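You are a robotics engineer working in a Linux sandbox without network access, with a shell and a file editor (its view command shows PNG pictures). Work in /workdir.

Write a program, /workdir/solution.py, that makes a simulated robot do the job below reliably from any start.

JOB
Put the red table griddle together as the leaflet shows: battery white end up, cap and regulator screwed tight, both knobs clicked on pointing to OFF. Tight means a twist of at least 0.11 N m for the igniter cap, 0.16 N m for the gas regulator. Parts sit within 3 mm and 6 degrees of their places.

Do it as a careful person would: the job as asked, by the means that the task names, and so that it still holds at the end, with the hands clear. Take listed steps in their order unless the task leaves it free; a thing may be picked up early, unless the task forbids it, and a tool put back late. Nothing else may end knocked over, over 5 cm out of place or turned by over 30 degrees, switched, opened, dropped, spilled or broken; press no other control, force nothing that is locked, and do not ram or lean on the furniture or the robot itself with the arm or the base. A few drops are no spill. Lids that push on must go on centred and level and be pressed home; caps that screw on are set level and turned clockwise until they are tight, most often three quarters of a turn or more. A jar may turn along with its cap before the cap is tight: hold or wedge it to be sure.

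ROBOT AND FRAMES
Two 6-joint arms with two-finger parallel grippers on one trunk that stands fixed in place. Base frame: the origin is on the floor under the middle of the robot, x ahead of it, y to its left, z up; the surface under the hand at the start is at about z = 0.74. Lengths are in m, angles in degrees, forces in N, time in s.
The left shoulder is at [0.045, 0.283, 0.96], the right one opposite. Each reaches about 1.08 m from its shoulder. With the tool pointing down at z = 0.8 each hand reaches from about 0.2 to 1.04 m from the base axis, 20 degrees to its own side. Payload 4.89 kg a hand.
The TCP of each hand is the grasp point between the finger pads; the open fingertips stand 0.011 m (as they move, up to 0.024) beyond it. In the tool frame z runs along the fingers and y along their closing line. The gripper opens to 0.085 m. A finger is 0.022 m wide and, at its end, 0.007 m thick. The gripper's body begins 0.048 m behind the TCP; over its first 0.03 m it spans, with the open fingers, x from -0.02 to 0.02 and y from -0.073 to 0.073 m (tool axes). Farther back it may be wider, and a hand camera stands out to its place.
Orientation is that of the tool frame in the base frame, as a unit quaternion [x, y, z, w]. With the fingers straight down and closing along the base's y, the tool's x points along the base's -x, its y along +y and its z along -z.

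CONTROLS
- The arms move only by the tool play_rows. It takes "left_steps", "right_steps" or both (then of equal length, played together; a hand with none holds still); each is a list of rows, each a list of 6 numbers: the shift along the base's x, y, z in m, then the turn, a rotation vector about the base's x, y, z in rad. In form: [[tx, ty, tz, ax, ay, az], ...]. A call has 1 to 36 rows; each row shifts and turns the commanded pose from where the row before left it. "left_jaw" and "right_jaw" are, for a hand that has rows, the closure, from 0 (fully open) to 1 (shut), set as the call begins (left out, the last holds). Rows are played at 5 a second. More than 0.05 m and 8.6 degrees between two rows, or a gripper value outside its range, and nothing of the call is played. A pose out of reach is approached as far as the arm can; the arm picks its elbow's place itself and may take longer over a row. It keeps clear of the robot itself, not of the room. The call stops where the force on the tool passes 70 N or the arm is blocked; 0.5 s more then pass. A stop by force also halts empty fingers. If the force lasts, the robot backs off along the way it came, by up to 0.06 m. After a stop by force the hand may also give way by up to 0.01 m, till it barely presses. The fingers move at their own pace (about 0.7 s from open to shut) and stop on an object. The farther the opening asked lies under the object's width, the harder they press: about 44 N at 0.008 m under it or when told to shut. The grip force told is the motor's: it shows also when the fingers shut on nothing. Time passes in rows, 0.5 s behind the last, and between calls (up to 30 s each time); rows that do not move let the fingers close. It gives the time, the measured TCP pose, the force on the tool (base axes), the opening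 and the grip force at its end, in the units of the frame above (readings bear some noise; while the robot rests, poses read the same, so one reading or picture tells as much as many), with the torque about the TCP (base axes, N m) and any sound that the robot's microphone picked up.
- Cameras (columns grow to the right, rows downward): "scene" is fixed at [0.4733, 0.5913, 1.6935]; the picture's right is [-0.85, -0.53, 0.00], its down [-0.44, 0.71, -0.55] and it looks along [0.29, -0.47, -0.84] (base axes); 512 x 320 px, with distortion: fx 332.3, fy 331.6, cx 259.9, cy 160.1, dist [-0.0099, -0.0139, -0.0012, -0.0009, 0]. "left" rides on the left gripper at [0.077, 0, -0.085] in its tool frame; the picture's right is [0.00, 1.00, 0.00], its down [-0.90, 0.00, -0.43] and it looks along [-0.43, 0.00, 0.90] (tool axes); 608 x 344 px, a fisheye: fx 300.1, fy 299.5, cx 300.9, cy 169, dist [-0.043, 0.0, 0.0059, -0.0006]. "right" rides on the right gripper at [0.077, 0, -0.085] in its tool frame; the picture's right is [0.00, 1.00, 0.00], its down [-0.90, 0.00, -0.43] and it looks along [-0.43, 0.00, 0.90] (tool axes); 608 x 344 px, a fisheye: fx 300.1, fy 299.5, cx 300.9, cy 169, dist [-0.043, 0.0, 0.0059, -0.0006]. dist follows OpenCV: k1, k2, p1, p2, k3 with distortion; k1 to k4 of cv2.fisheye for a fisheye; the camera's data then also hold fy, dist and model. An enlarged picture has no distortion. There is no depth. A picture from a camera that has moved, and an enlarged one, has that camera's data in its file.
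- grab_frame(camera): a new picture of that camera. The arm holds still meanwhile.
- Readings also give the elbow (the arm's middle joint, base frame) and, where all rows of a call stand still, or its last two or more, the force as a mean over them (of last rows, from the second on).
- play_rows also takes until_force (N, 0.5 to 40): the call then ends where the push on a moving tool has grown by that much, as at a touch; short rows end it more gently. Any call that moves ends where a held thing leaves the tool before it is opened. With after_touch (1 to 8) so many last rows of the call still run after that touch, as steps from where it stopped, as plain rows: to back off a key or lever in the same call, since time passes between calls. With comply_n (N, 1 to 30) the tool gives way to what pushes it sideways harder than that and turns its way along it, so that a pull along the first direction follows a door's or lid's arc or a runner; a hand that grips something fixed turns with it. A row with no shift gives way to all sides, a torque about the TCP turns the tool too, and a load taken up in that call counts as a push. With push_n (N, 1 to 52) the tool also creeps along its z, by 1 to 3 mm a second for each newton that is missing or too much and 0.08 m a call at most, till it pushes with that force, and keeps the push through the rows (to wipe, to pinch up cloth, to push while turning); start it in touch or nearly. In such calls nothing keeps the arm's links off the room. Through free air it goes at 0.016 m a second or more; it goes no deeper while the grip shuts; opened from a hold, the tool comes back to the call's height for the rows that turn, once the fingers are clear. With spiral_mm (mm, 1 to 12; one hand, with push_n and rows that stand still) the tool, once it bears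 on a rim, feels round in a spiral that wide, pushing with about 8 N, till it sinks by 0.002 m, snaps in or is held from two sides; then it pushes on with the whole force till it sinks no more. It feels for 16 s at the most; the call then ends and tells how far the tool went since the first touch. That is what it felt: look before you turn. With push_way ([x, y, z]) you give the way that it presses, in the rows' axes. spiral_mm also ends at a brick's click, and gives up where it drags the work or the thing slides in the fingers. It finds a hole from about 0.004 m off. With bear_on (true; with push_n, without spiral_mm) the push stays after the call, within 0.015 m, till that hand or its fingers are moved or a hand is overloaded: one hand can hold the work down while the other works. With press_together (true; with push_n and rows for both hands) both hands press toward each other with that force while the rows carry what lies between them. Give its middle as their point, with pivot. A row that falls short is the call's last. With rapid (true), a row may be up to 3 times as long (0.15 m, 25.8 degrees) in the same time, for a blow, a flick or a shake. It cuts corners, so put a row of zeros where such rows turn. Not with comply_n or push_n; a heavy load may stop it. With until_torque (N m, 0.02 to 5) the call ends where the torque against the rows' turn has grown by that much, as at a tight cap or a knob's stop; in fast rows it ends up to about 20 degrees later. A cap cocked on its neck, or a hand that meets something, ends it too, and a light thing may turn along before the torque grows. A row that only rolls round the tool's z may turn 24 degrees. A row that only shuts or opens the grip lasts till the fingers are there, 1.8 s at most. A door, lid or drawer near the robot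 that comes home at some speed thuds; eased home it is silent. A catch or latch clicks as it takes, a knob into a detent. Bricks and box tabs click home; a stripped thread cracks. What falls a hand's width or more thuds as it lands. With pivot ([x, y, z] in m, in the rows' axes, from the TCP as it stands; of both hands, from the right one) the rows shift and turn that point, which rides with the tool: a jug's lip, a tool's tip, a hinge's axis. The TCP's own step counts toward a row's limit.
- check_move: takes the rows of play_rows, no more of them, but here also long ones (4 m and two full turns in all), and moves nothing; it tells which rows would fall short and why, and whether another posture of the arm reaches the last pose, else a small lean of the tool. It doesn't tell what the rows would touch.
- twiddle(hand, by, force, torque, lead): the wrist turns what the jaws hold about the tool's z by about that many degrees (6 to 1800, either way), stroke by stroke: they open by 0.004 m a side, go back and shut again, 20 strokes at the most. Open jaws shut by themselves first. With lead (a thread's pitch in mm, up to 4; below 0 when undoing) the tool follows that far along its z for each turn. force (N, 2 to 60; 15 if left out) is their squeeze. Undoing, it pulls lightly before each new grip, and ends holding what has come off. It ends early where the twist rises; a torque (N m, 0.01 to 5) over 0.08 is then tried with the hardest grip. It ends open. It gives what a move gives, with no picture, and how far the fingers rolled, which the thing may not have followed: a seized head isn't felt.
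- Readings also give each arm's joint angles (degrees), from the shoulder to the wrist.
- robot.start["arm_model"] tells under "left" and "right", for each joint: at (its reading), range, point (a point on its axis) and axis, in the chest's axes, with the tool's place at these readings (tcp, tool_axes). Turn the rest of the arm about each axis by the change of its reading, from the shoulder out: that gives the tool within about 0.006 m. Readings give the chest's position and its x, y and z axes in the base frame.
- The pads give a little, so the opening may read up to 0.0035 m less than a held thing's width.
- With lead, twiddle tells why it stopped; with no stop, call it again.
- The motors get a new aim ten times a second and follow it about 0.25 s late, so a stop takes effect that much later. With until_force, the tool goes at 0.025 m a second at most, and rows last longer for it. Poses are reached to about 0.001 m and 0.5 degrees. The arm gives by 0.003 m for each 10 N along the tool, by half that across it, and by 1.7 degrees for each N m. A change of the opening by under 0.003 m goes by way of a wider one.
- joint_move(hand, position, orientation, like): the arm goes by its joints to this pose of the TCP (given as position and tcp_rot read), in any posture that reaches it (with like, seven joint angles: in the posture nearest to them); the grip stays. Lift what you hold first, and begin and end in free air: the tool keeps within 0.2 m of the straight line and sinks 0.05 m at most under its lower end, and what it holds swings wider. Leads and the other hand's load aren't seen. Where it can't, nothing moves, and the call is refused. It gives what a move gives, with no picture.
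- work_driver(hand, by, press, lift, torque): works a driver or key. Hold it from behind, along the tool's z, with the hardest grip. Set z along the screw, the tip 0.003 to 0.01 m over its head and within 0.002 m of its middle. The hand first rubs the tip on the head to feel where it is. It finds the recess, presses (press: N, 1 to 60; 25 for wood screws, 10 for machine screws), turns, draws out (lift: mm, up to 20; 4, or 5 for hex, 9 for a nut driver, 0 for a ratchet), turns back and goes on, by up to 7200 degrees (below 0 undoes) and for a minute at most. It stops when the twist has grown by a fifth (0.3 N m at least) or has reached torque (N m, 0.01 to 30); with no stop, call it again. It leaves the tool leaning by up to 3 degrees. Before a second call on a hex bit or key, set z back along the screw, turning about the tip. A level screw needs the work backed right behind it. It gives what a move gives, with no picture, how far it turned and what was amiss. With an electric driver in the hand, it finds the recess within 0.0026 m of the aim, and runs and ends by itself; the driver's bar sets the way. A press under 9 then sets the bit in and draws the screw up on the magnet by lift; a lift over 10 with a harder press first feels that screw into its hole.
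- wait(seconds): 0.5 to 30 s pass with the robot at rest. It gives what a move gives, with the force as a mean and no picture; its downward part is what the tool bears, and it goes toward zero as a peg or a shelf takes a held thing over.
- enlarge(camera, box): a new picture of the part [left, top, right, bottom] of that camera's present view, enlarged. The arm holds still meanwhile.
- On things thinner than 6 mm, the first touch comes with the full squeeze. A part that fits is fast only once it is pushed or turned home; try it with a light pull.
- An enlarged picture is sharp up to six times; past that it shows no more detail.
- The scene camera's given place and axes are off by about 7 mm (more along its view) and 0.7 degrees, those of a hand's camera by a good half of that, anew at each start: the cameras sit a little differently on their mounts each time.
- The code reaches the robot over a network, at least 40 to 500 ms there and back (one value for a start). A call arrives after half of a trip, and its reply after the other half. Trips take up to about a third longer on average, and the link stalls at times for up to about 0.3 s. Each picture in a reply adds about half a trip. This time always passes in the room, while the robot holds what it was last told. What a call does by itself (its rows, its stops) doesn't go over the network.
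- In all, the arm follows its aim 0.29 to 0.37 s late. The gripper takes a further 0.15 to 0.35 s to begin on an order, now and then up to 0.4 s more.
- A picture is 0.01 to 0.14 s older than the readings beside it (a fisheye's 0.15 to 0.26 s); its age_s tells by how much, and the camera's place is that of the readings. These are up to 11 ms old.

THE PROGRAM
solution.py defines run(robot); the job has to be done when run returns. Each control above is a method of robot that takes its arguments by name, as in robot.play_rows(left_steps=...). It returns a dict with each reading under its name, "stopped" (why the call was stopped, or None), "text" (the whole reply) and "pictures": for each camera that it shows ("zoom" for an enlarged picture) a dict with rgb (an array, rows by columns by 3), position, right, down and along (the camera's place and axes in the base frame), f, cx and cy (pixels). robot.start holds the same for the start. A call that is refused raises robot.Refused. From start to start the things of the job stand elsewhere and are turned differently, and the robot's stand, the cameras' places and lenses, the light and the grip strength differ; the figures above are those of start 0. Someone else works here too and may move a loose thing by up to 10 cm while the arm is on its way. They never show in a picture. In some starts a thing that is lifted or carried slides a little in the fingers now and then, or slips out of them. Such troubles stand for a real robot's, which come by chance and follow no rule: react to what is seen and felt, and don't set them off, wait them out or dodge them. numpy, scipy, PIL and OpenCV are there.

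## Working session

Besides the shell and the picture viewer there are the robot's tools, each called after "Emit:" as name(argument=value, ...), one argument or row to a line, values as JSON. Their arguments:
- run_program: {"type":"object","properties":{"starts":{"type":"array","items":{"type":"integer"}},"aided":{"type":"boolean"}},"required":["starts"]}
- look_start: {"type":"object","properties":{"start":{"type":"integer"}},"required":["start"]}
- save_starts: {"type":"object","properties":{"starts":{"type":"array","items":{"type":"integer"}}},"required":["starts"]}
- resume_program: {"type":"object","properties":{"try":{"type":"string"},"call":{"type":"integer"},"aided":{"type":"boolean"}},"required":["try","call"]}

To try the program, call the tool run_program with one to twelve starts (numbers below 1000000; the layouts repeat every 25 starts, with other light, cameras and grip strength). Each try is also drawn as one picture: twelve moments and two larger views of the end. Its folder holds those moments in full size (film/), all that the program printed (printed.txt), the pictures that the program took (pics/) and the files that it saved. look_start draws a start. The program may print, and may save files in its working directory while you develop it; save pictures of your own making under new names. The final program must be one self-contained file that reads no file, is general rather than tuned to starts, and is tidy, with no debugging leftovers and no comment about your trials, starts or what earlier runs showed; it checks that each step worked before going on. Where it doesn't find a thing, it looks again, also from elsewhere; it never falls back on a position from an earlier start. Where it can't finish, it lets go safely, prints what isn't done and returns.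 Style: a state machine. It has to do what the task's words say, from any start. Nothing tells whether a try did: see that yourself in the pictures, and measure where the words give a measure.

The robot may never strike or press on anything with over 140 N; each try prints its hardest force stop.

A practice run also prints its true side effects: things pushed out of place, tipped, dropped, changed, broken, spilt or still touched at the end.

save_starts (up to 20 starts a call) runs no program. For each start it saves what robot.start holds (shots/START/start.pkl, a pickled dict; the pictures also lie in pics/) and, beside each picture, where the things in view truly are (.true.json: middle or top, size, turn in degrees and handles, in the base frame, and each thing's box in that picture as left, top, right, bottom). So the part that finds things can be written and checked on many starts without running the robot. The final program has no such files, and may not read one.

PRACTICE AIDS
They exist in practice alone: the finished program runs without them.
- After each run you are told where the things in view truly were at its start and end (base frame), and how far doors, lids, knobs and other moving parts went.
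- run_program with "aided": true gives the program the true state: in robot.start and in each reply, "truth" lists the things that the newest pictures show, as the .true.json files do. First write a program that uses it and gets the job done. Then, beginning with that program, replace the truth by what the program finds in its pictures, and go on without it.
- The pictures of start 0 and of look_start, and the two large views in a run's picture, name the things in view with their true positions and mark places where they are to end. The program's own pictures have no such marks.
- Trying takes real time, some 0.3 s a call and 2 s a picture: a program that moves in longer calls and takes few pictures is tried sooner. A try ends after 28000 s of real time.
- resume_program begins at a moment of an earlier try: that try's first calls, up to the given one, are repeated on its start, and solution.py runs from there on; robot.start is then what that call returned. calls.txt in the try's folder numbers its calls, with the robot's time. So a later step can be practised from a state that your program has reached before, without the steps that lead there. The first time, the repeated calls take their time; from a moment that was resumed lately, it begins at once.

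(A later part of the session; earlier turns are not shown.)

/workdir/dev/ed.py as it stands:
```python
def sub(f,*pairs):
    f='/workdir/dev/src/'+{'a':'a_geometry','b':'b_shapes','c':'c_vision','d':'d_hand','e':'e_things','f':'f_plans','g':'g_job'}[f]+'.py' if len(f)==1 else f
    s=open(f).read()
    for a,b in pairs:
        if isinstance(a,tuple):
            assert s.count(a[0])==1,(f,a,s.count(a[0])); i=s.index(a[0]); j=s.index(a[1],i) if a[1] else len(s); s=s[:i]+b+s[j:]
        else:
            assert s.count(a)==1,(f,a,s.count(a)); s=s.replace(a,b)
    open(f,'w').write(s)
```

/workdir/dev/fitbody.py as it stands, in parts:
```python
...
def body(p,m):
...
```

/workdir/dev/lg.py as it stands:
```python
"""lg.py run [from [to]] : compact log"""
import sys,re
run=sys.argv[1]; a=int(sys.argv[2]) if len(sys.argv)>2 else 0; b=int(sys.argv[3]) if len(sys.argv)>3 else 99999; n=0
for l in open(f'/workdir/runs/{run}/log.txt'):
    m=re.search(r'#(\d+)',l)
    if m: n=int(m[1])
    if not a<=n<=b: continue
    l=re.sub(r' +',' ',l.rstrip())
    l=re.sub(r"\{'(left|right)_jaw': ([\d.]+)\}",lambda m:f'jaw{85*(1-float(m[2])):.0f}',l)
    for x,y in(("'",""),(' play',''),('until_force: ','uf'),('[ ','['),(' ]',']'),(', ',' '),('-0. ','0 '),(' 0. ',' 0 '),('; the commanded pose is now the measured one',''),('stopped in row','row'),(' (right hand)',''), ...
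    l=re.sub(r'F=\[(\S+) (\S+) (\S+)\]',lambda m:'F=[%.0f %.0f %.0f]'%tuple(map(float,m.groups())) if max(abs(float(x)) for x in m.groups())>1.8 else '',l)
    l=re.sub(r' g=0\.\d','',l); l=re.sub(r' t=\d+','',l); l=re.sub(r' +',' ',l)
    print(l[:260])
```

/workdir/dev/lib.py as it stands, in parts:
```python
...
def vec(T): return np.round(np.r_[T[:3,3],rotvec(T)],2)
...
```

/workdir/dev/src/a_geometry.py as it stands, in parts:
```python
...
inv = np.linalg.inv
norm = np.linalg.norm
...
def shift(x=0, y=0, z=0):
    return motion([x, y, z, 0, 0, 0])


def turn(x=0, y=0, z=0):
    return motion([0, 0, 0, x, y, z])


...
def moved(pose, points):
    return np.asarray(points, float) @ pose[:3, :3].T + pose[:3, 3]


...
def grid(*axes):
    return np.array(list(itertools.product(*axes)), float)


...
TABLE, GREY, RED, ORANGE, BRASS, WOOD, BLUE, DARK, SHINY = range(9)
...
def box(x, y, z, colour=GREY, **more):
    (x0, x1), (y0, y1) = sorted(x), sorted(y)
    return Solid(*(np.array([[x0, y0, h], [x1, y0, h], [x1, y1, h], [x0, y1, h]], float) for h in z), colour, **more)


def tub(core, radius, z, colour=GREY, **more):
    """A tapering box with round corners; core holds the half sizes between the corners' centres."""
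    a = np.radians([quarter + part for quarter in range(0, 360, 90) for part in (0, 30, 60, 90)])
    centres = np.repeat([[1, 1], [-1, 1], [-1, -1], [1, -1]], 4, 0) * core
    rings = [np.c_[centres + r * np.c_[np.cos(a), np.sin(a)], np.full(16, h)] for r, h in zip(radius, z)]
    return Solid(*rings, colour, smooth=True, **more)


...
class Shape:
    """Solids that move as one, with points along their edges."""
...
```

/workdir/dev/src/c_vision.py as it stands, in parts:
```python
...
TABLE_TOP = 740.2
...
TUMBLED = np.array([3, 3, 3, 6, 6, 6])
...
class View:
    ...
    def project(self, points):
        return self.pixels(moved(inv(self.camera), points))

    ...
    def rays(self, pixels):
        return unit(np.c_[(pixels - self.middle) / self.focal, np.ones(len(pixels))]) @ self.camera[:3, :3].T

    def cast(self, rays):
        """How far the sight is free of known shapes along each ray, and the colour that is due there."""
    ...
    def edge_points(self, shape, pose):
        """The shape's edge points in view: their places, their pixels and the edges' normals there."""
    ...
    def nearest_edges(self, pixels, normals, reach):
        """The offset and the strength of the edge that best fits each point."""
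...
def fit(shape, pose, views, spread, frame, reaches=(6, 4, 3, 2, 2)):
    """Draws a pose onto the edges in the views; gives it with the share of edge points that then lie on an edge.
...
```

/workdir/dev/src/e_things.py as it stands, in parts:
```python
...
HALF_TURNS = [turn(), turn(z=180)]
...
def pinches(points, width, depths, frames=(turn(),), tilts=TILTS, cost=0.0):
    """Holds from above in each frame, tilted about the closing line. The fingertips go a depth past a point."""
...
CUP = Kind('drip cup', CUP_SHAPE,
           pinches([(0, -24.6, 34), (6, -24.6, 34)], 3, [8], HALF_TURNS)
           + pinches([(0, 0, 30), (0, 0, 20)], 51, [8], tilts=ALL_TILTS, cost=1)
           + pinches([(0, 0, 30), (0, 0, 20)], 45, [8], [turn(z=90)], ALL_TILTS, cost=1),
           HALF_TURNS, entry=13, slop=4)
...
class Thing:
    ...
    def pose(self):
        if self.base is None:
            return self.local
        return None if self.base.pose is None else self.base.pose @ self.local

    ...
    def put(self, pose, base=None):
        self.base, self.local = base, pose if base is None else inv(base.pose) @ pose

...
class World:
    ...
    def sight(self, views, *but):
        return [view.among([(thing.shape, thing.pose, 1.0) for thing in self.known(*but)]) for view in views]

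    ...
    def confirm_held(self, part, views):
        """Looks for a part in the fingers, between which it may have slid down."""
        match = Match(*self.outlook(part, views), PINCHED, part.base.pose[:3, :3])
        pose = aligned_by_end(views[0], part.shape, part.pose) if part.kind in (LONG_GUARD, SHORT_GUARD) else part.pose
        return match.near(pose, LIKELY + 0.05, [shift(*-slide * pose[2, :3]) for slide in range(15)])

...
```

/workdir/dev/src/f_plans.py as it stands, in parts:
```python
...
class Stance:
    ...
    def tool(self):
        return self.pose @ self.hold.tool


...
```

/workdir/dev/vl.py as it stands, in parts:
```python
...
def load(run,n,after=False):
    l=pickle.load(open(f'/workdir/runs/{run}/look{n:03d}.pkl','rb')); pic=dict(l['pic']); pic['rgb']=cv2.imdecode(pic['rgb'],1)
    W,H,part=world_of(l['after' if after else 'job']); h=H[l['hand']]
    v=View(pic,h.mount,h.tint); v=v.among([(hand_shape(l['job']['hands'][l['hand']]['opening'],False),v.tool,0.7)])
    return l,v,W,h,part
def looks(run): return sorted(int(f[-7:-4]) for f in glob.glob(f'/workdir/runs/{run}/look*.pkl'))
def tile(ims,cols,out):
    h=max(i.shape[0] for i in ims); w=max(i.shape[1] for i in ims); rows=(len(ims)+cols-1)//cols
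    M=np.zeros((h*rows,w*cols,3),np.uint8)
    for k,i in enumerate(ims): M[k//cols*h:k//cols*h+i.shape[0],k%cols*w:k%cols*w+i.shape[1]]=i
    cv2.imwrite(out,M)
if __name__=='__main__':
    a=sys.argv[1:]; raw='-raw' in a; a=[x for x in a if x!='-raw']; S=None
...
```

```bash
cd /workdir/dev; export OMP_NUM_THREADS=1; for r in ../runs/01[6-9]_* ../runs/02[0-3]_*; do [ -f $r/log.txt ] || continue; python lg.py $(basename $r) | awk -v R=$(basename $r) '/^[A-Z_]+ #/{on=($0~/^(AIM|SEAT|CHECK) #[0-9]+ drip cup/)} on&&(/confirm drip|uf4|spiral/){print R, substr($0,1,150)}' | head -8; done; cat seats.py | head -30
```

```text
016_start0  #241 r n=15 {uf4} p=[938.5 -42. 819.4] w=2.8 g=39.1 ["row 11: the force on the tool changed by as much as was asked; the commanded pose now lies on t
016_start0  #242 r n=4 {push_n: 8 spiral_mm: 3 } p=[938.4 -40.9 818.6] F=[-8 2 8] w=3.4 g=38.4 [the right tool went since the first touch: [-0.0001 0.001 -0.0004
016_start0  #248 r n=15 {uf4} p=[937.8 -40.8 830.3] w=2.9 g=38.4 ["row 5: the force on the tool changed by as much as was asked; the commanded pose now lies on t
016_start0  #249 r n=4 {push_n: 8 spiral_mm: 3 } p=[938.2 -40. 818.7] w=2.9 g=39.2 [the right tool went since the first touch: [0.0004 0.0007 -0.0115] row 4: it 
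016_start0  #254 r n=15 {uf4} p=[938. -41.4 830.4] w=2.9 g=38.5 ["row 5: the force on the tool changed by as much as was asked; the commanded pose now lies on th
016_start0  #255 r n=4 {push_n: 8 spiral_mm: 3 } p=[938.5 -40. 818.6] w=2.9 g=38.6 [the right tool went since the first touch: [0.0007 0.0013 -0.0116] row 4: it 
016_start0  #262 r n=15 {uf4} p=[937.4 -40.9 830.4] w=2.9 g=38.2 ["row 6: the force on the tool changed by as much as was asked; the commanded pose now lies on t
016_start0  #263 r n=4 {push_n: 8 spiral_mm: 3 } p=[939.4 -41.5 818.7] w=2.9 g=38.6 [the right tool went since the first touch: [0.0022 -0.0007 -0.0116] row 4: i
016_start1  #236 r n=15 {uf4} p=[921.9 -39. 817.2] w=2.8 g=30.4 ["row 11: the force on the tool changed by as much as was asked; the commanded pose now lies on t
016_start1  #237 r n=4 {push_n: 8 spiral_mm: 3 } p=[921.7 -37.4 817.] F=[8 1 8] w=2.8 g=30.8 [the right tool went since the first touch: [-0.0005 0.0016 -0.0002]
016_start1  #244 r n=15 {uf4} p=[922.9 -38.8 817.3] w=2.8 g=31.1 ["row 11: the force on the tool changed by as much as was asked; the commanded pose now lies on 
016_start1  #245 r n=4 {push_n: 8 spiral_mm: 3 } p=[921.4 -36.8 816.9] F=[4 -7 8] w=3.2 g=30.4 [the right tool went since the first touch: [-0.0007 0.0021 -0.000
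016_start1  #250 r n=15 {uf4} p=[921.6 -39.2 817.] w=2.8 g=30.2 ["row 10: the force on the tool changed by as much as was asked; the commanded pose now lies on t
016_start1  #251 r n=4 {push_n: 8 spiral_mm: 3 } p=[921.8 -37.5 816.6] F=[3 -1 6] w=3.1 g=30.8 [the right tool went since the first touch: [0.0006 0.0017 -0.0004
016_start1  #260 r n=15 {uf4} p=[921.2 -36.8 829.1] w=2.8 g=30.6 ["row 5: the force on the tool changed by as much as was asked; the commanded pose now lies on t
016_start1  #261 r n=4 {push_n: 8 spiral_mm: 3 } p=[923.2 -36.6 816.4] F=[-1 -3 7] w=2.8 g=30.4 [the right tool went since the first touch: [0.0012 0.0001 -0.000
016_start2  #244 r n=15 {uf4} p=[928.7 -40.1 831.] w=2.9 g=20.3 ["row 5: the force on the tool changed by as much as was asked; the commanded pose now lies on th
016_start2  #245 r n=4 {push_n: 8 spiral_mm: 3 } p=[935.1 -37.7 820.4] w=2.9 g=20.4 [the right tool went since the first touch: [0.0062 0.0022 -0.0104] row 4: it
016_start2  #254 r n=15 {uf4} p=[921.8 -40. 824.6] w=2.8 g=20.3 ["row 6: the force on the tool changed by as much as was asked; the commanded pose now lies on th
016_start2  #255 r n=4 {push_n: 8 spiral_mm: 3 } p=[928.3 -39.6 813.3] w=2.8 g=20.0 [the right tool went since the first touch: [0.0064 0.0006 -0.0112] row 4: it
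016_start2  #264 r n=16 {uf4} p=[919.5 -40.4 823.8] w=2.8 g=20.0 ["row 3: the force on the tool changed by as much as was asked; the commanded pose now lies on t
016_start3  #257 r n=15 {uf4} p=[929.5 -20.4 828.1] w=2.5 g=29.7 ["row 5: the force on the tool changed by as much as was asked; the commanded pose now lies on t
016_start3  #258 r n=4 {push_n: 8 spiral_mm: 3 } p=[930. -19.8 817.2] w=2.5 g=29.9 [the right tool went since the first touch: [0.0006 0.0003 -0.0076] row 4: it 
016_start3  #264 r n=15 {uf4} p=[928.9 -21.6 817.4] w=2.5 g=30.0 ["row 10: the force on the tool changed by as much as was asked; the commanded pose now lies on 
016_start3  #265 r n=4 {push_n: 8 spiral_mm: 3 } p=[930. -18.6 816.8] w=3.5 g=30.0 [the right tool went since the first touch: [0.0013 0.0029 -0.0003] row 4: it 
016_start3  #274 r n=15 {uf4} p=[929.3 -21.5 816.8] w=2.8 g=29.6 ["row 10: the force on the tool changed by as much as was asked; the commanded pose now lies on 
016_start3  #275 r n=4 {push_n: 8 spiral_mm: 3 } p=[928.6 -20.1 816.4] F=[-1 -0 4] w=2.8 g=30.4 [the right tool went since the first touch: [-0.0009 0.0011 -0.00
016_start3  #284 r n=15 {uf4} p=[929.4 -21.6 816.4] w=2.8 g=29.9 ["row 11: the force on the tool changed by as much as was asked; the commanded pose now lies on 
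016_start3  #285 r n=4 {push_n: 8 spiral_mm: 3 } p=[930.5 -22.9 815.6] F=[2 1 7] w=2.8 g=29.4 [the right tool went since the first touch: [0.0012 -0.0012 -0.0007
016_start4  #229 r n=15 {uf4} p=[912.7 -41.1 830.6] w=2.7 g=15.2 ["row 4: the force on the tool changed by as much as was asked; the commanded pose now lies on t
016_start4  #230 r n=4 {push_n: 8 spiral_mm: 3 } p=[910.2 -39.3 817.8] F=[1 -7 7] w=3.2 g=14.8 [the right tool went since the first touch: [-0.0026 0.002 -0.0011
016_start4  #235 r n=15 {uf4} p=[911.4 -40.9 817.9] w=2.9 g=14.7 ["row 11: the force on the tool changed by as much as was asked; the commanded pose now lies on 
016_start4  #236 r n=4 {push_n: 8 spiral_mm: 3 } p=[909.9 -43.9 817.6] w=2.9 g=15.2 [the right tool went since the first touch: [-0.0017 -0.003 0.0001] row 4: it
016_start4  #242 r n=15 {uf4} p=[911.4 -41.5 817.6] w=2.9 g=15.2 ["row 10: the force on the tool changed by as much as was asked; the commanded pose now lies on 
016_start4  #243 r n=4 {push_n: 8 spiral_mm: 3 } p=[913.9 -40.1 817.8] w=2.9 g=15.3 [the right tool went since the first touch: [0.0025 0.0013 0.0001] row 4: it 
016_start4  #252 r n=15 {uf4} p=[911.7 -42.1 817.4] w=2.7 g=15.4 ["row 12: the force on the tool changed by as much as was asked; the commanded pose now lies on 
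016_start4  #253 r n=4 {push_n: 8 spiral_mm: 3 } p=[913.8 -40. 817.] F=[0 0 2] w=3.1 g=15.0 [the right tool went since the first touch: [0.0024 0.0018 -0.0002] r
016_start7  #225 r n=15 {uf4} p=[932.3 -35.6 817.9] w=3.0 g=38.7 ["row 12: the force on the tool changed by as much as was asked; the commanded pose now lies on 
016_start7  #226 r n=4 {push_n: 8 spiral_mm: 3 } p=[932.6 -35.3 817.2] F=[-1 -2 9] w=3.0 g=39.0 [the right tool went since the first touch: [0.0 0.0003 -0.0006]]
016_start7  #235 r n=15 {uf4} p=[932.2 -37.1 817.7] w=3.0 g=38.5 ["row 11: the force on the tool changed by as much as was asked; the commanded pose now lies on 
016_start7  #236 r n=4 {push_n: 8 spiral_mm: 3 } p=[931.8 -37.9 817.1] F=[7 3 6] w=3.1 g=38.5 [the right tool went since the first touch: [-0.0002 -0.0013 -0.000
016_start7  #245 r n=15 {uf4} p=[931.8 -37. 817.3] w=2.8 g=38.9 ["row 11: the force on the tool changed by as much as was asked; the commanded pose now lies on t
016_start7  #246 r n=4 {push_n: 8 spiral_mm: 3 } p=[933.2 -35.7 816.8] F=[-1 2 8] w=2.8 g=38.6 [the right tool went since the first touch: [0.0013 0.0019 -0.0005
016_start7  #252 r n=14 {uf4} p=[932. -37.9 817.3] w=2.8 g=38.5 ["row 9: the force on the tool changed by as much as was asked; the commanded pose now lies on th
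016_start7  #253 r n=4 {push_n: 8 spiral_mm: 3 } p=[933.8 -36.2 816.3] F=[-5 -3 9] w=3.2 g=38.7 [the right tool went since the first touch: [0.0019 0.0018 -0.000
023_start4  confirm drip cup m=0.79 d=[2.1 0 -1. 0 -0.6 0.2] at [914. -17. 835.] 0.2s
023_start4  #239 r n=10 {uf4} p=[911.1 -41. 825.1] w=3.1 g=15.5 ["row 8: the force on the tool changed by as much as was asked; the commanded pose now lies on th
023_start4  #240 r n=4 {push_n: 8 spiral_mm: 3 } p=[912. -41.5 816.7] w=3.1 g=15.3 [the right tool went since the first touch: [0.0009 -0.0006 -0.0081] row 4: it
023_start4  confirm drip cup m=0.76 d=[-0.7 -0.1 0 1.1 -0.5 0.1] at [914. -18. 765.] 0.2s
023_start5  confirm drip cup m=0.70 d=[1.9 -0.1 -0.9 -0.2 -0.2 0.] at [929. -10. 837.] 0.2s
023_start5  #294 r n=10 {uf4} p=[915.8 -36.6 830.8] w=3.3 g=24.0 ["row 6: the force on the tool changed by as much as was asked; the commanded pose now lies on t
023_start5  #295 r n=4 {push_n: 8 spiral_mm: 3 } p=[920.3 -36. 824.2] w=2.9 g=24.0 [the right tool went since the first touch: [0.0042 0.001 -0.0062] row 4: it s
023_start5  confirm drip cup m=0.65 d=[-2.2 0 0.4 -0.2 2.9 -0.2] at [928. -9. 795.] 0.4s
023_start5  #301 r n=10 {uf4} p=[916.6 -36.3 829.] w=3.0 g=24.4 ["row 7: the force on the tool changed by as much as was asked; the commanded pose now lies on th
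023_start5  #302 r n=4 {push_n: 8 spiral_mm: 3 } p=[918.4 -37.3 817.6] w=2.7 g=23.7 [the right tool went since the first touch: [0.0018 -0.001 -0.0106] row 4: it
023_start5  confirm drip cup m=0.71 d=[-0.7 0.1 -0.1 2.5 1.7 -0.] at [924. -10. 765.] 0.2s
023_start6  confirm drip cup m=0.80 d=[1.5 -0.1 -1.5 -0.2 -0.3 0.2] at [925. -24. 836.] 0.2s
023_start6  #316 r n=10 {uf4} p=[916.9 -48.1 830.9] w=3.4 g=29.9 ["row 5: the force on the tool changed by as much as was asked; the commanded pose now lies on t
023_start6  #317 r n=4 {push_n: 8 spiral_mm: 3 } p=[918.6 -47.4 818.3] w=3.4 g=30.1 [the right tool went since the first touch: [0.0015 0.001 -0.0117] row 4: it 
023_start6  confirm drip cup m=0.80 d=[0.6 0.3 0.2 0.2 0.3 0.2] at [925. -22. 765.] 0.2s
023_start7  confirm drip cup m=0.77 d=[-1.1 -0.1 -1.5 -0.2 1.4 0.3] at [917. -9. 834.] 0.1s
023_start7  #313 r n=11 {uf4} p=[912.4 -35.1 819.1] w=2.7 g=39.0 ["row 11: the force on the tool changed by as much as was asked; the commanded pose now lies on 
023_start7  confirm drip cup m=0.77 d=[0.3 -0.4 0.1 0.7 0 0.2] at [917. -9. 765.] 0.2s
import sys,re,glob
for f in sorted(glob.glob(f'/workdir/runs/{sys.argv[1]}*/log.txt')):
    out=[]; off=None; L=open(f).read().split('\n'); z=0
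    for i,l in enumerate(L):
        m=re.search(r'p=\[\s*(\S+)\s+(\S+)\s+(\S+?)\s*\]',l)
        if m: z=float(m[3])
        if l.startswith('AIM'):
            name=l.split(None,2)[2].strip(); q=re.search(r'sup=(\S+) d=\[(.*?)\] at \[(.*?)\]',L[i+2]); b=re.search(r'at \[(.*?)\]',L[i+3])
            if q and b: off=float(q[3].split()[2])-z-float(b[1].split()[2]); out.append(f'| {name.split()[0][:4]} s{q[1]}') if re.search(sys.argv[2],name) else None; on=re.search(sys.argv[2],name)
        if off is not None and on and ("until_force': 4" in l or 'spiral' in l): out.append(('sp' if 'spiral' in l else '')+f'{z+off:.1f}')
    print(f.split('/')[3],' '.join(out))
```

```bash
cd /workdir/dev; export OMP_NUM_THREADS=1; python vl.py 024_start4 282 264 260 262
```

```text
(no output)
```

View /workdir/pics/v.png

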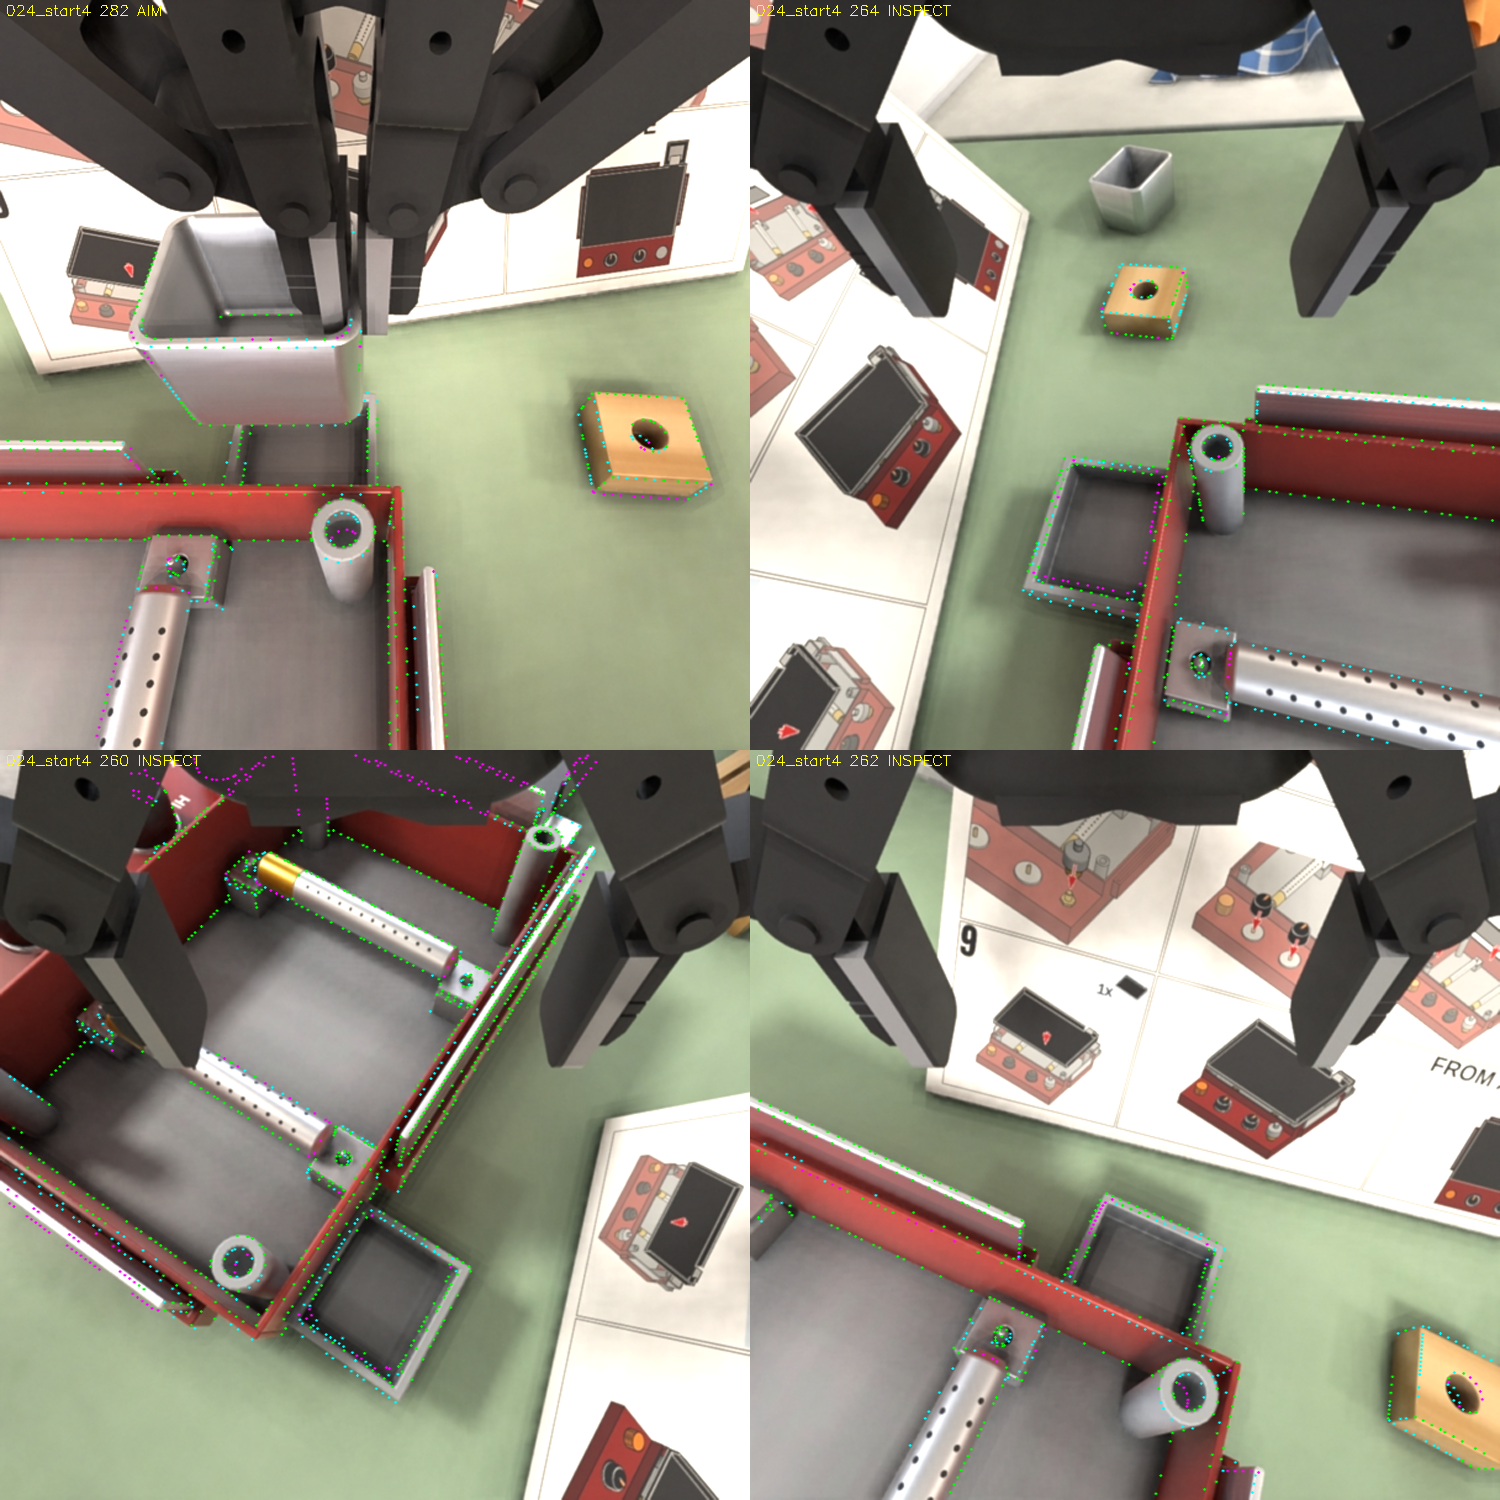

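```bash
cd /workdir/dev; export OMP_NUM_THREADS=1; cat > /tmp/t25.py <<'E'
import sys; sys.path.insert(0,'/workdir/dev')
from vl import *
def cup(p):
    g=type('G',(),p)
    solids=[tub((g.hx-g.r,g.hy-g.r),(g.r-g.tap,g.r-g.lip),(g.z0,g.zt-g.lh),SHINY,creases=(True,False),bores=[tub((g.hx-g.r,g.hy-g.r),(g.r-g.itap-g.t,g.r-g.t),(g.zf,g.zt-g.lh))]),
      tub((g.hx-g.r,g.hy-g.r),(g.r,g.r),(g.zt-g.lh,g.zt),SHINY,creases=(True,True),bores=[tub((g.hx-g.r,g.hy-g.r),(g.r-g.t,g.r-g.t),(g.zt-g.lh,g.zt),creases=(False,True))])]
    if g.lh==0: solids=[tub((g.hx-g.r,g.hy-g.r),(g.r-g.tap,g.r),(g.z0,g.zt),SHINY,bores=[tub((g.hx-g.r,g.hy-g.r),(g.r-g.itap-g.t,g.r-g.t),(g.zf,g.zt))])]
    return Shape(solids,1.5)
P=dict(hx=23,hy=26,r=7,tap=1.7,itap=1.7,t=2.3,z0=.8,zt=39.7,zf=2.6,lip=0,lh=0)
groups=[]
for run,ns in(('023_start4',(226,229)),('023_start5',(281,284)),('023_start6',(305,308)),('023_start7',(287,290)),('023_start7',(303,306)),('024_start4',(275,278))):
    vs=[load(run,n,True) for n in ns]; W=vs[-1][2]; c=W.parts[-2]; T=c.pose.copy(); T[2,3]=TABLE_TOP
    groups.append((W.sight([x[1] for x in vs],c),T,[3,3,.5,.1,.1,6]))
for run,ns in(('024_start4',(369,371,373)),('024_start4',(294,296,298))):
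    vs=[load(run,n,True) for n in ns]; W=vs[-1][2]; c=W.parts[-2]; T=[f[1] for f in vs[-1][0]['fits'] if f[0]=='drip cup'][-1]
    groups.append((W.sight([x[1] for x in vs],c),T,TUMBLED))
def ev(p,keep=False):
    sh=cup(p); out=[]
    for k,(vs,T,sp) in enumerate(groups):
        T,s=fit(sh,T,vs,sp,shift(*moved(T,sh.centre)),(4,3,2,2)); r=[]
        for v in vs:
            pts,uv,nn=v.edge_points(sh,T)
            if len(pts): o,g=v.nearest_edges(uv,nn,2); r.append(np.where(g>2.4,np.exp(-o**2/1.5),0))
        out.append(np.concatenate(r).mean())
        if keep: groups[k]=(vs,T,sp)
    return np.array(out)
if __name__=='__main__':
  for it in range(3):
    print(ev(P,True).round(2),P,flush=True)
    for k in 'hx hy r tap t z0 zt itap zf'.split():
        ds=np.array([-1.2,-.8,-.4,0,.4,.8,1.2])*(1 if it<2 else .5)*(2 if k=='r' else 1); sc=[ev(dict(P,**{k:P[k]+d})).mean() for d in ds]
        P[k]=round(P[k]+ds[np.argmax(sc)],2); print('  ',k,np.round(sc,3),P[k],flush=True)
  print([g[1][:3,3].round(1) for g in groups])
E
timeout 550 python /tmp/t25.py
```

```text
[0.57 0.54 0.62 0.59 0.64 0.59 0.64 0.61] {'hx': 23, 'hy': 26, 'r': 7, 'tap': 1.7, 'itap': 1.7, 't': 2.3, 'z0': 0.8, 'zt': 39.7, 'zf': 2.6, 'lip': 0, 'lh': 0}
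   hx [0.596 0.606 0.628 0.616 0.597 0.575 0.529] 22.6
   hy [0.579 0.557 0.611 0.628 0.596 0.564 0.547] 26.0
   r [0.635 0.651 0.646 0.628 0.604 0.585 0.566] 5.4
   tap [0.596 0.607 0.645 0.651 0.637 0.6   0.577] 1.7
   t [0.59  0.586 0.624 0.651 0.694 0.645 0.58 ] 2.7
   z0 [0.677 0.68  0.685 0.694 0.7   0.709 0.708] 1.6
   zt [0.668 0.693 0.714 0.709 0.694 0.669 0.62 ] 39.3
   itap [0.711 0.701 0.704 0.714 0.71  0.706 0.75 ] 2.9
   zf [0.75 0.75 0.75 0.75 0.75 0.75 0.75] 1.8
[0.7  0.66 0.78 0.77 0.7  0.86 0.77 0.75] {'hx': np.float64(22.6), 'hy': np.float64(26.0), 'r': np.float64(5.4), 'tap': np.float64(1.7), 'itap': np.float64(2.9), 't': np.float64(2.7), 'z0': np.float64(1.6), 'zt': np.float64(39.3), 'zf': np.float64(1.8), 'lip': 0, 'lh': 0}
   hx [0.658 0.692 0.719 0.751 0.748 0.714 0.646] 22.6
   hy [0.652 0.624 0.671 0.751 0.666 0.59  0.619] 26.0
   r [0.673 0.692 0.724 0.751 0.695 0.67  0.647] 5.4
   tap [0.683 0.693 0.735 0.751 0.727 0.69  0.674] 1.7
   t [0.591 0.588 0.636 0.751 0.695 0.611 0.581] 2.7
   z0 [0.729 0.739 0.749 0.751 0.745 0.735 0.726] 1.6
   zt [0.675 0.715 0.738 0.751 0.743 0.725 0.697] 39.3
   itap [0.718 0.709 0.703 0.751 0.751 0.751 0.751] 2.9
   zf [0.751 0.751 0.751 0.751 0.751 0.751 0.751] 0.6
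[0.71 0.66 0.78 0.76 0.71 0.86 0.77 0.75] {'hx': np.float64(22.6), 'hy': np.float64(26.0), 'r': np.float64(5.4), 'tap': np.float64(1.7), 'itap': np.float64(2.9), 't': np.float64(2.7), 'z0': np.float64(1.6), 'zt': np.float64(39.3), 'zf': np.float64(0.6), 'lip': 0, 'lh': 0}
   hx [0.712 0.717 0.73  0.751 0.762 0.748 0.729] 22.8
   hy [0.637 0.681 0.742 0.762 0.741 0.681 0.627] 26.0
   r [0.719 0.734 0.751 0.762 0.724 0.718 0.704] 5.4
   tap [0.71  0.733 0.754 0.762 0.758 0.743 0.72 ] 1.7
   t [0.598 0.634 0.65  0.762 0.755 0.712 0.662] 2.7
   z0 [0.749 0.756 0.762 0.762 0.762 0.759 0.754] 1.6
   zt [0.747 0.756 0.761 0.762 0.759 0.747 0.734] 39.3
   itap [0.713 0.716 0.665 0.762 0.762 0.762 0.762] 2.9
   zf [0.762 0.762 0.762 0.762 0.762 0.762 0.762] 0.6
[array([ 976.8, -280. ,  739.7]), array([ 998.3, -166.8,  740.1]), array([ 922.3, -225.9,  740.2]), array([ 981.7, -267.7,  739.9]), array([ 971. , -332. ,  739.8]), array([ 976.6, -280.2,  739.8]), array([913.7, -17.2, 766.7]), array([909.5, -16.8, 771.1])]
```

```bash
cd /workdir/dev; export OMP_NUM_THREADS=1; python - <<'E'
from ed import sub
sub('b',(("CUP_SHAPE = ","BLOCK_SHAPE"),'''CUP_SHAPE = Shape([tub((17.4, 20.6), (3.7, 5.4), (1.5, 39.3), SHINY,
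                       bores=[tub((17.4, 20.6), (1, 2.65), (2.6, 39.3), creases=(False, True))])])
'''))
E
cat > /tmp/t26.py <<'E'
import sys; sys.path.insert(0,'/workdir/dev')
from vl import *
ims=[]
for run in('023_start4','023_start5','023_start6','023_start7','024_start4'):
  for n in looks(run):
    l=pickle.load(open(f'/workdir/runs/{run}/look{n:03d}.pkl','rb'))
    f=[x for x in l['fits'] if x[0]=='drip cup']
    if f and l['state']=='AIM':
        l,v,W,h,part=load(run,n); part.put(v.tool@part.local,None); loc=inv(v.tool)@part.pose
        class B: pose=v.tool
        part.put(part.pose,B)
        m,T=W.confirm_held(part,[v])
        T2,s=fit(CUP.shape,T,W.sight([v],part),[2,2,2,4,4,2],part.pose@shift(0,-24.6,34))
        tr=[t for t in l['truth'] if t['name']=='drip cup'][0]; tb=[t for t in l['truth'] if 'body' in t['name']][0]
        Wa=load(run,n,True)[2]; bias=moved(Wa.body.pose,(-12,0,41))-1000*np.array(tb['centre'])
        print(run,n,f'{m:.2f}',vec(inv(part.pose)@T),'free',vec(inv(part.pose)@T2),round(s,2),'truth-prior',(1000*np.array(tr['centre'])+bias-moved(part.pose,(0,0,20))).round(1),tr['tilt'],round(h.opening,1))
        c=v.project(moved(T,CUP.shape.centre)); r=v.focal*45/norm(v.eye-moved(T,CUP.shape.centre)); s=250/r
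        M=np.array([[s,0,250-s*c[0]],[0,s,250-s*c[1]]]); im=cv2.warpAffine(np.uint8(np.clip(v.rgb[...,::-1]*1.3,0,255)),M,(500,500),flags=cv2.INTER_CUBIC)
        for TT,col in((T,(255,0,255)),(T2,(0,255,0))):
            P,uv,nn=W.sight([v],part)[0].edge_points(CUP.shape,TT)
            for u in uv: cv2.circle(im,tuple(((u*s+M[:,2])*16).astype(int)),12,col,-1,cv2.LINE_AA,4)
        ims.append(im[::-1,::-1].copy())
tile(ims,3,'/workdir/pics/v.png')
E
python /tmp/t26.py
```

```text
023_start4 232 0.86 [ 1.33 -0.17 -0.5  -0.43  0.09  0.37] free [ 1.06 -1.29  0.23 -1.76 -0.22  0.26] 0.94 truth-prior [ 0.3 -1.7  0.4] 3 2.8
023_start5 287 0.73 [ 0.63 -0.09 -0.48 -0.17  0.78  0.21] free [ 0.08 -1.12  0.2  -1.48  0.71  0.66] 0.87 truth-prior [-1.1 -1.4  0.4] 2 2.6
023_start5 297 0.62 [-1.   -0.03  1.02 -0.15  1.28 -0.09] free [-3.05 -1.03  1.41 -1.37  2.96  0.89] 0.67 truth-prior [-3.9 -1.5  2.8] 4 2.9
023_start6 312 0.81 [ 0.25 -0.09 -1.05 -0.21  0.58  0.24] free [-0.05 -0.61 -0.67 -0.66  0.58  0.71] 0.83 truth-prior [-0.6 -0.7 -0.2] 2 2.5
023_start7 310 0.77 [-0.31 -0.07 -0.94 -0.22  0.45  0.16] free [-0.77 -0.59 -0.46 -0.71  0.4   0.6 ] 0.85 truth-prior [-1.7 -0.3  0.2] 2 2.7
024_start4 282 0.85 [ 1.02 -0.17 -0.77 -0.4   0.51  0.43] free [ 0.78 -1.32  0.   -1.73  0.12  0.22] 0.94 truth-prior [-0.3 -0.8  0.5] 2 2.8
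```

View /workdir/pics/v.png

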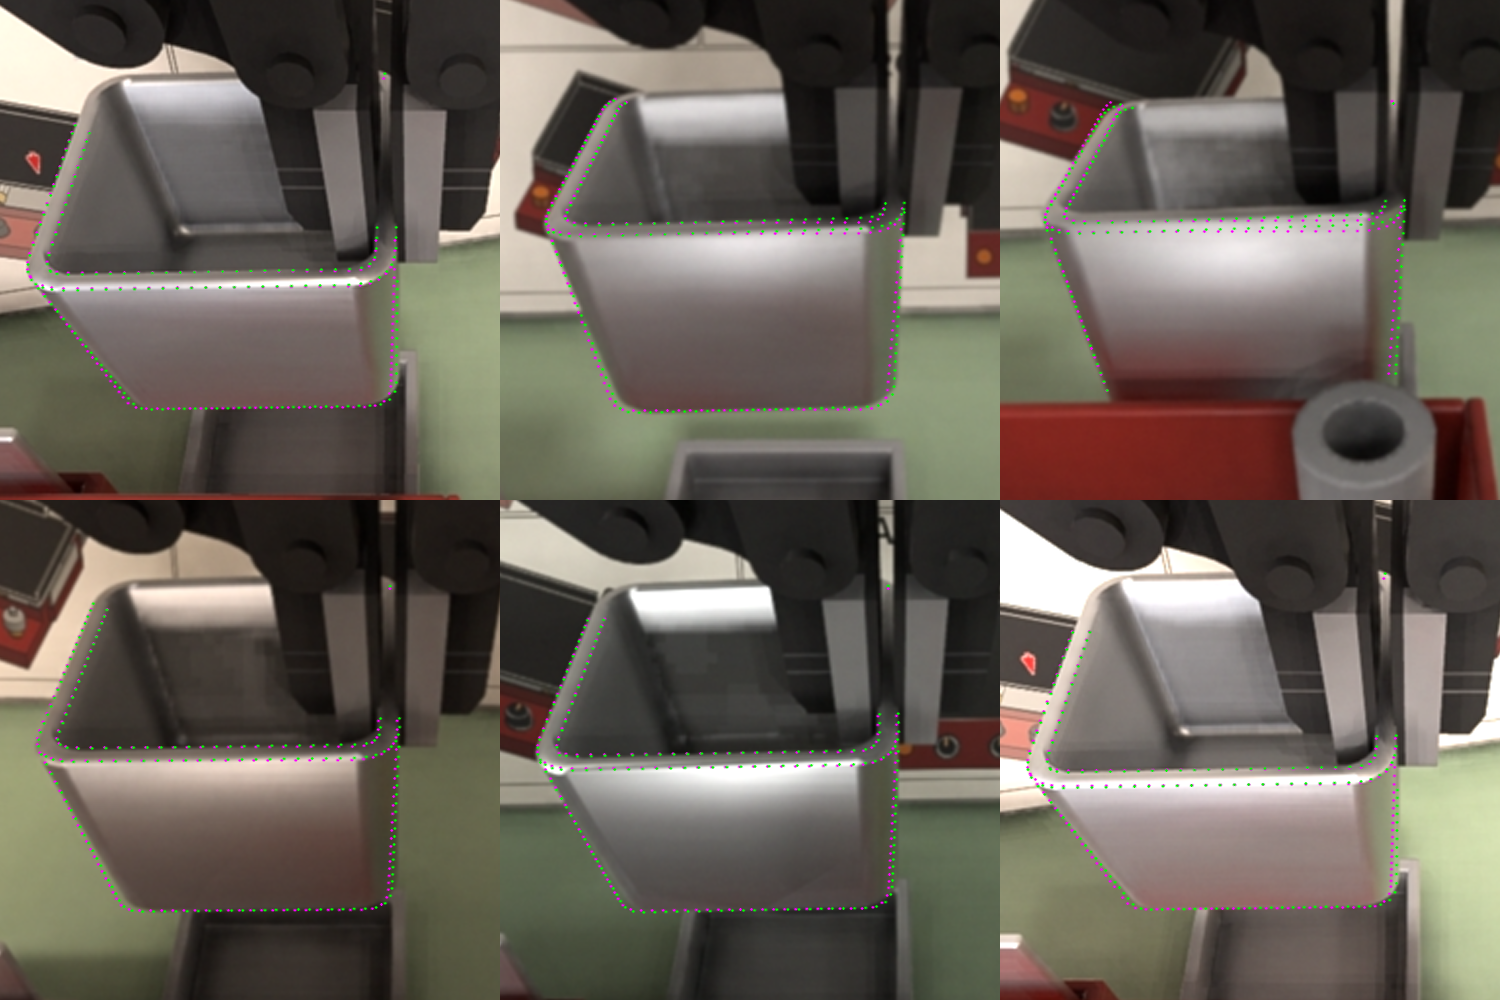

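```bash
cd /workdir/dev; export OMP_NUM_THREADS=1; python - <<'E'
from ed import sub
sub('e',("pinches([(0, -24.6, 34), (6, -24.6, 34)], 3, [8], HALF_TURNS)","pinches([(0, -24.4, 34), (6, -24.4, 34)], 3, [8], [turn(x=2.5) @ half for half in HALF_TURNS])"),
("abs(hold.tool[2, 1]) < 0.01]","abs(hold.tool[2, 1]) < 0.05]"),("shift(117.5, -102.1, 25)","shift(118, -102.1, 25)"))
sub('f',("poses, lean, 1) for hold","poses, lean, 3) for hold"))
sub('b',("bores=[box((93, 141.7), (-128.4, -75.8)","bores=[box((94, 141.7), (-128.4, -75.8)"))
E
sed -i 's/        part.put(part.pose,B)/        part.put(part.pose@shift(0,-24.6,34)@turn(x=-2.5)@shift(0,24.4,-34),B)/' /tmp/t26.py; python /tmp/t26.py
```

```text
023_start4 232 0.80 [ 1.41 -0.08  1.38 -0.1  -2.33 -0.28] free [ 1.36 -0.18  1.55 -0.27 -2.42 -0.51] 0.78 truth-prior [ 0.3 -0.9  1.5] 3 2.8
023_start5 287 0.69 [ 1.38 -0.04  1.01  0.04 -2.35  0.04] free [ 1.44 -0.    1.04  0.17 -2.52  0.13] 0.68 truth-prior [-1.1 -0.5  1.5] 2 2.6
023_start5 297 0.83 [-4.33 -0.16  3.59  0.08  4.79  0.32] free [-4.49 -0.22  3.68  0.17  4.82  0.28] 0.93 truth-prior [-3.9 -0.7  3.9] 4 2.9
023_start6 312 0.88 [ 0.17 -0.18  1.   -0.34 -0.15  0.03] free [ 0.19 -0.28  1.07 -0.55 -0.24  0.02] 0.87 truth-prior [-0.6  0.1  0.9] 2 2.5
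023_start7 310 0.82 [-1.11 -0.05  1.18 -0.04  0.39  0.14] free [-1.33 -0.07  1.41  0.25  0.36  0.27] 0.91 truth-prior [-1.7  0.5  1.3] 2 2.7
024_start4 282 0.80 [ 1.12 -0.1   1.12 -0.15 -1.94 -0.2 ] free [ 1.09 -0.17  1.23 -0.29 -2.02 -0.36] 0.82 truth-prior [-0.3  0.1  1.6] 2 2.8
```

```bash
cd /workdir/dev; export OMP_NUM_THREADS=1; cat > /tmp/t27.py <<'E'
import sys; sys.path.insert(0,'/workdir/dev')
from vl import *
ims=[]; seen=set()
for run in('023_start4',):
  for n in looks(run):
    l=pickle.load(open(f'/workdir/runs/{run}/look{n:03d}.pkl','rb')); w=l['job']['hands'][l['hand']]['opening']
    key=min((3,18,36,48,60,85),key=lambda k:abs(k-w))
    if key in seen or abs(key-w)>3 or (key==3 and n<220): continue
    seen.add(key); l,v,W,h,part=load(run,n)
    px=grid(np.arange(608),np.arange(608)); free=v.cast(v.rays(px))[0].reshape(608,608).T<np.inf
    im=np.uint8(np.clip(255*(v.rgb[...,::-1]/255)**.55,0,255)); im[cv2.morphologyEx(np.uint8(free),cv2.MORPH_GRADIENT,np.ones((2,2)))>0]=(255,0,255)
    im=im[::-1,::-1][:330].copy(); cv2.putText(im,f'{n} w{w:.0f}',(3,12),0,.45,(0,255,255),1); ims.append(cv2.resize(im,None,fx=1.25,fy=1.25))
tile(ims,2,'/workdir/pics/v.png')
E
python /tmp/t27.py
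```

```text
(no output)
```

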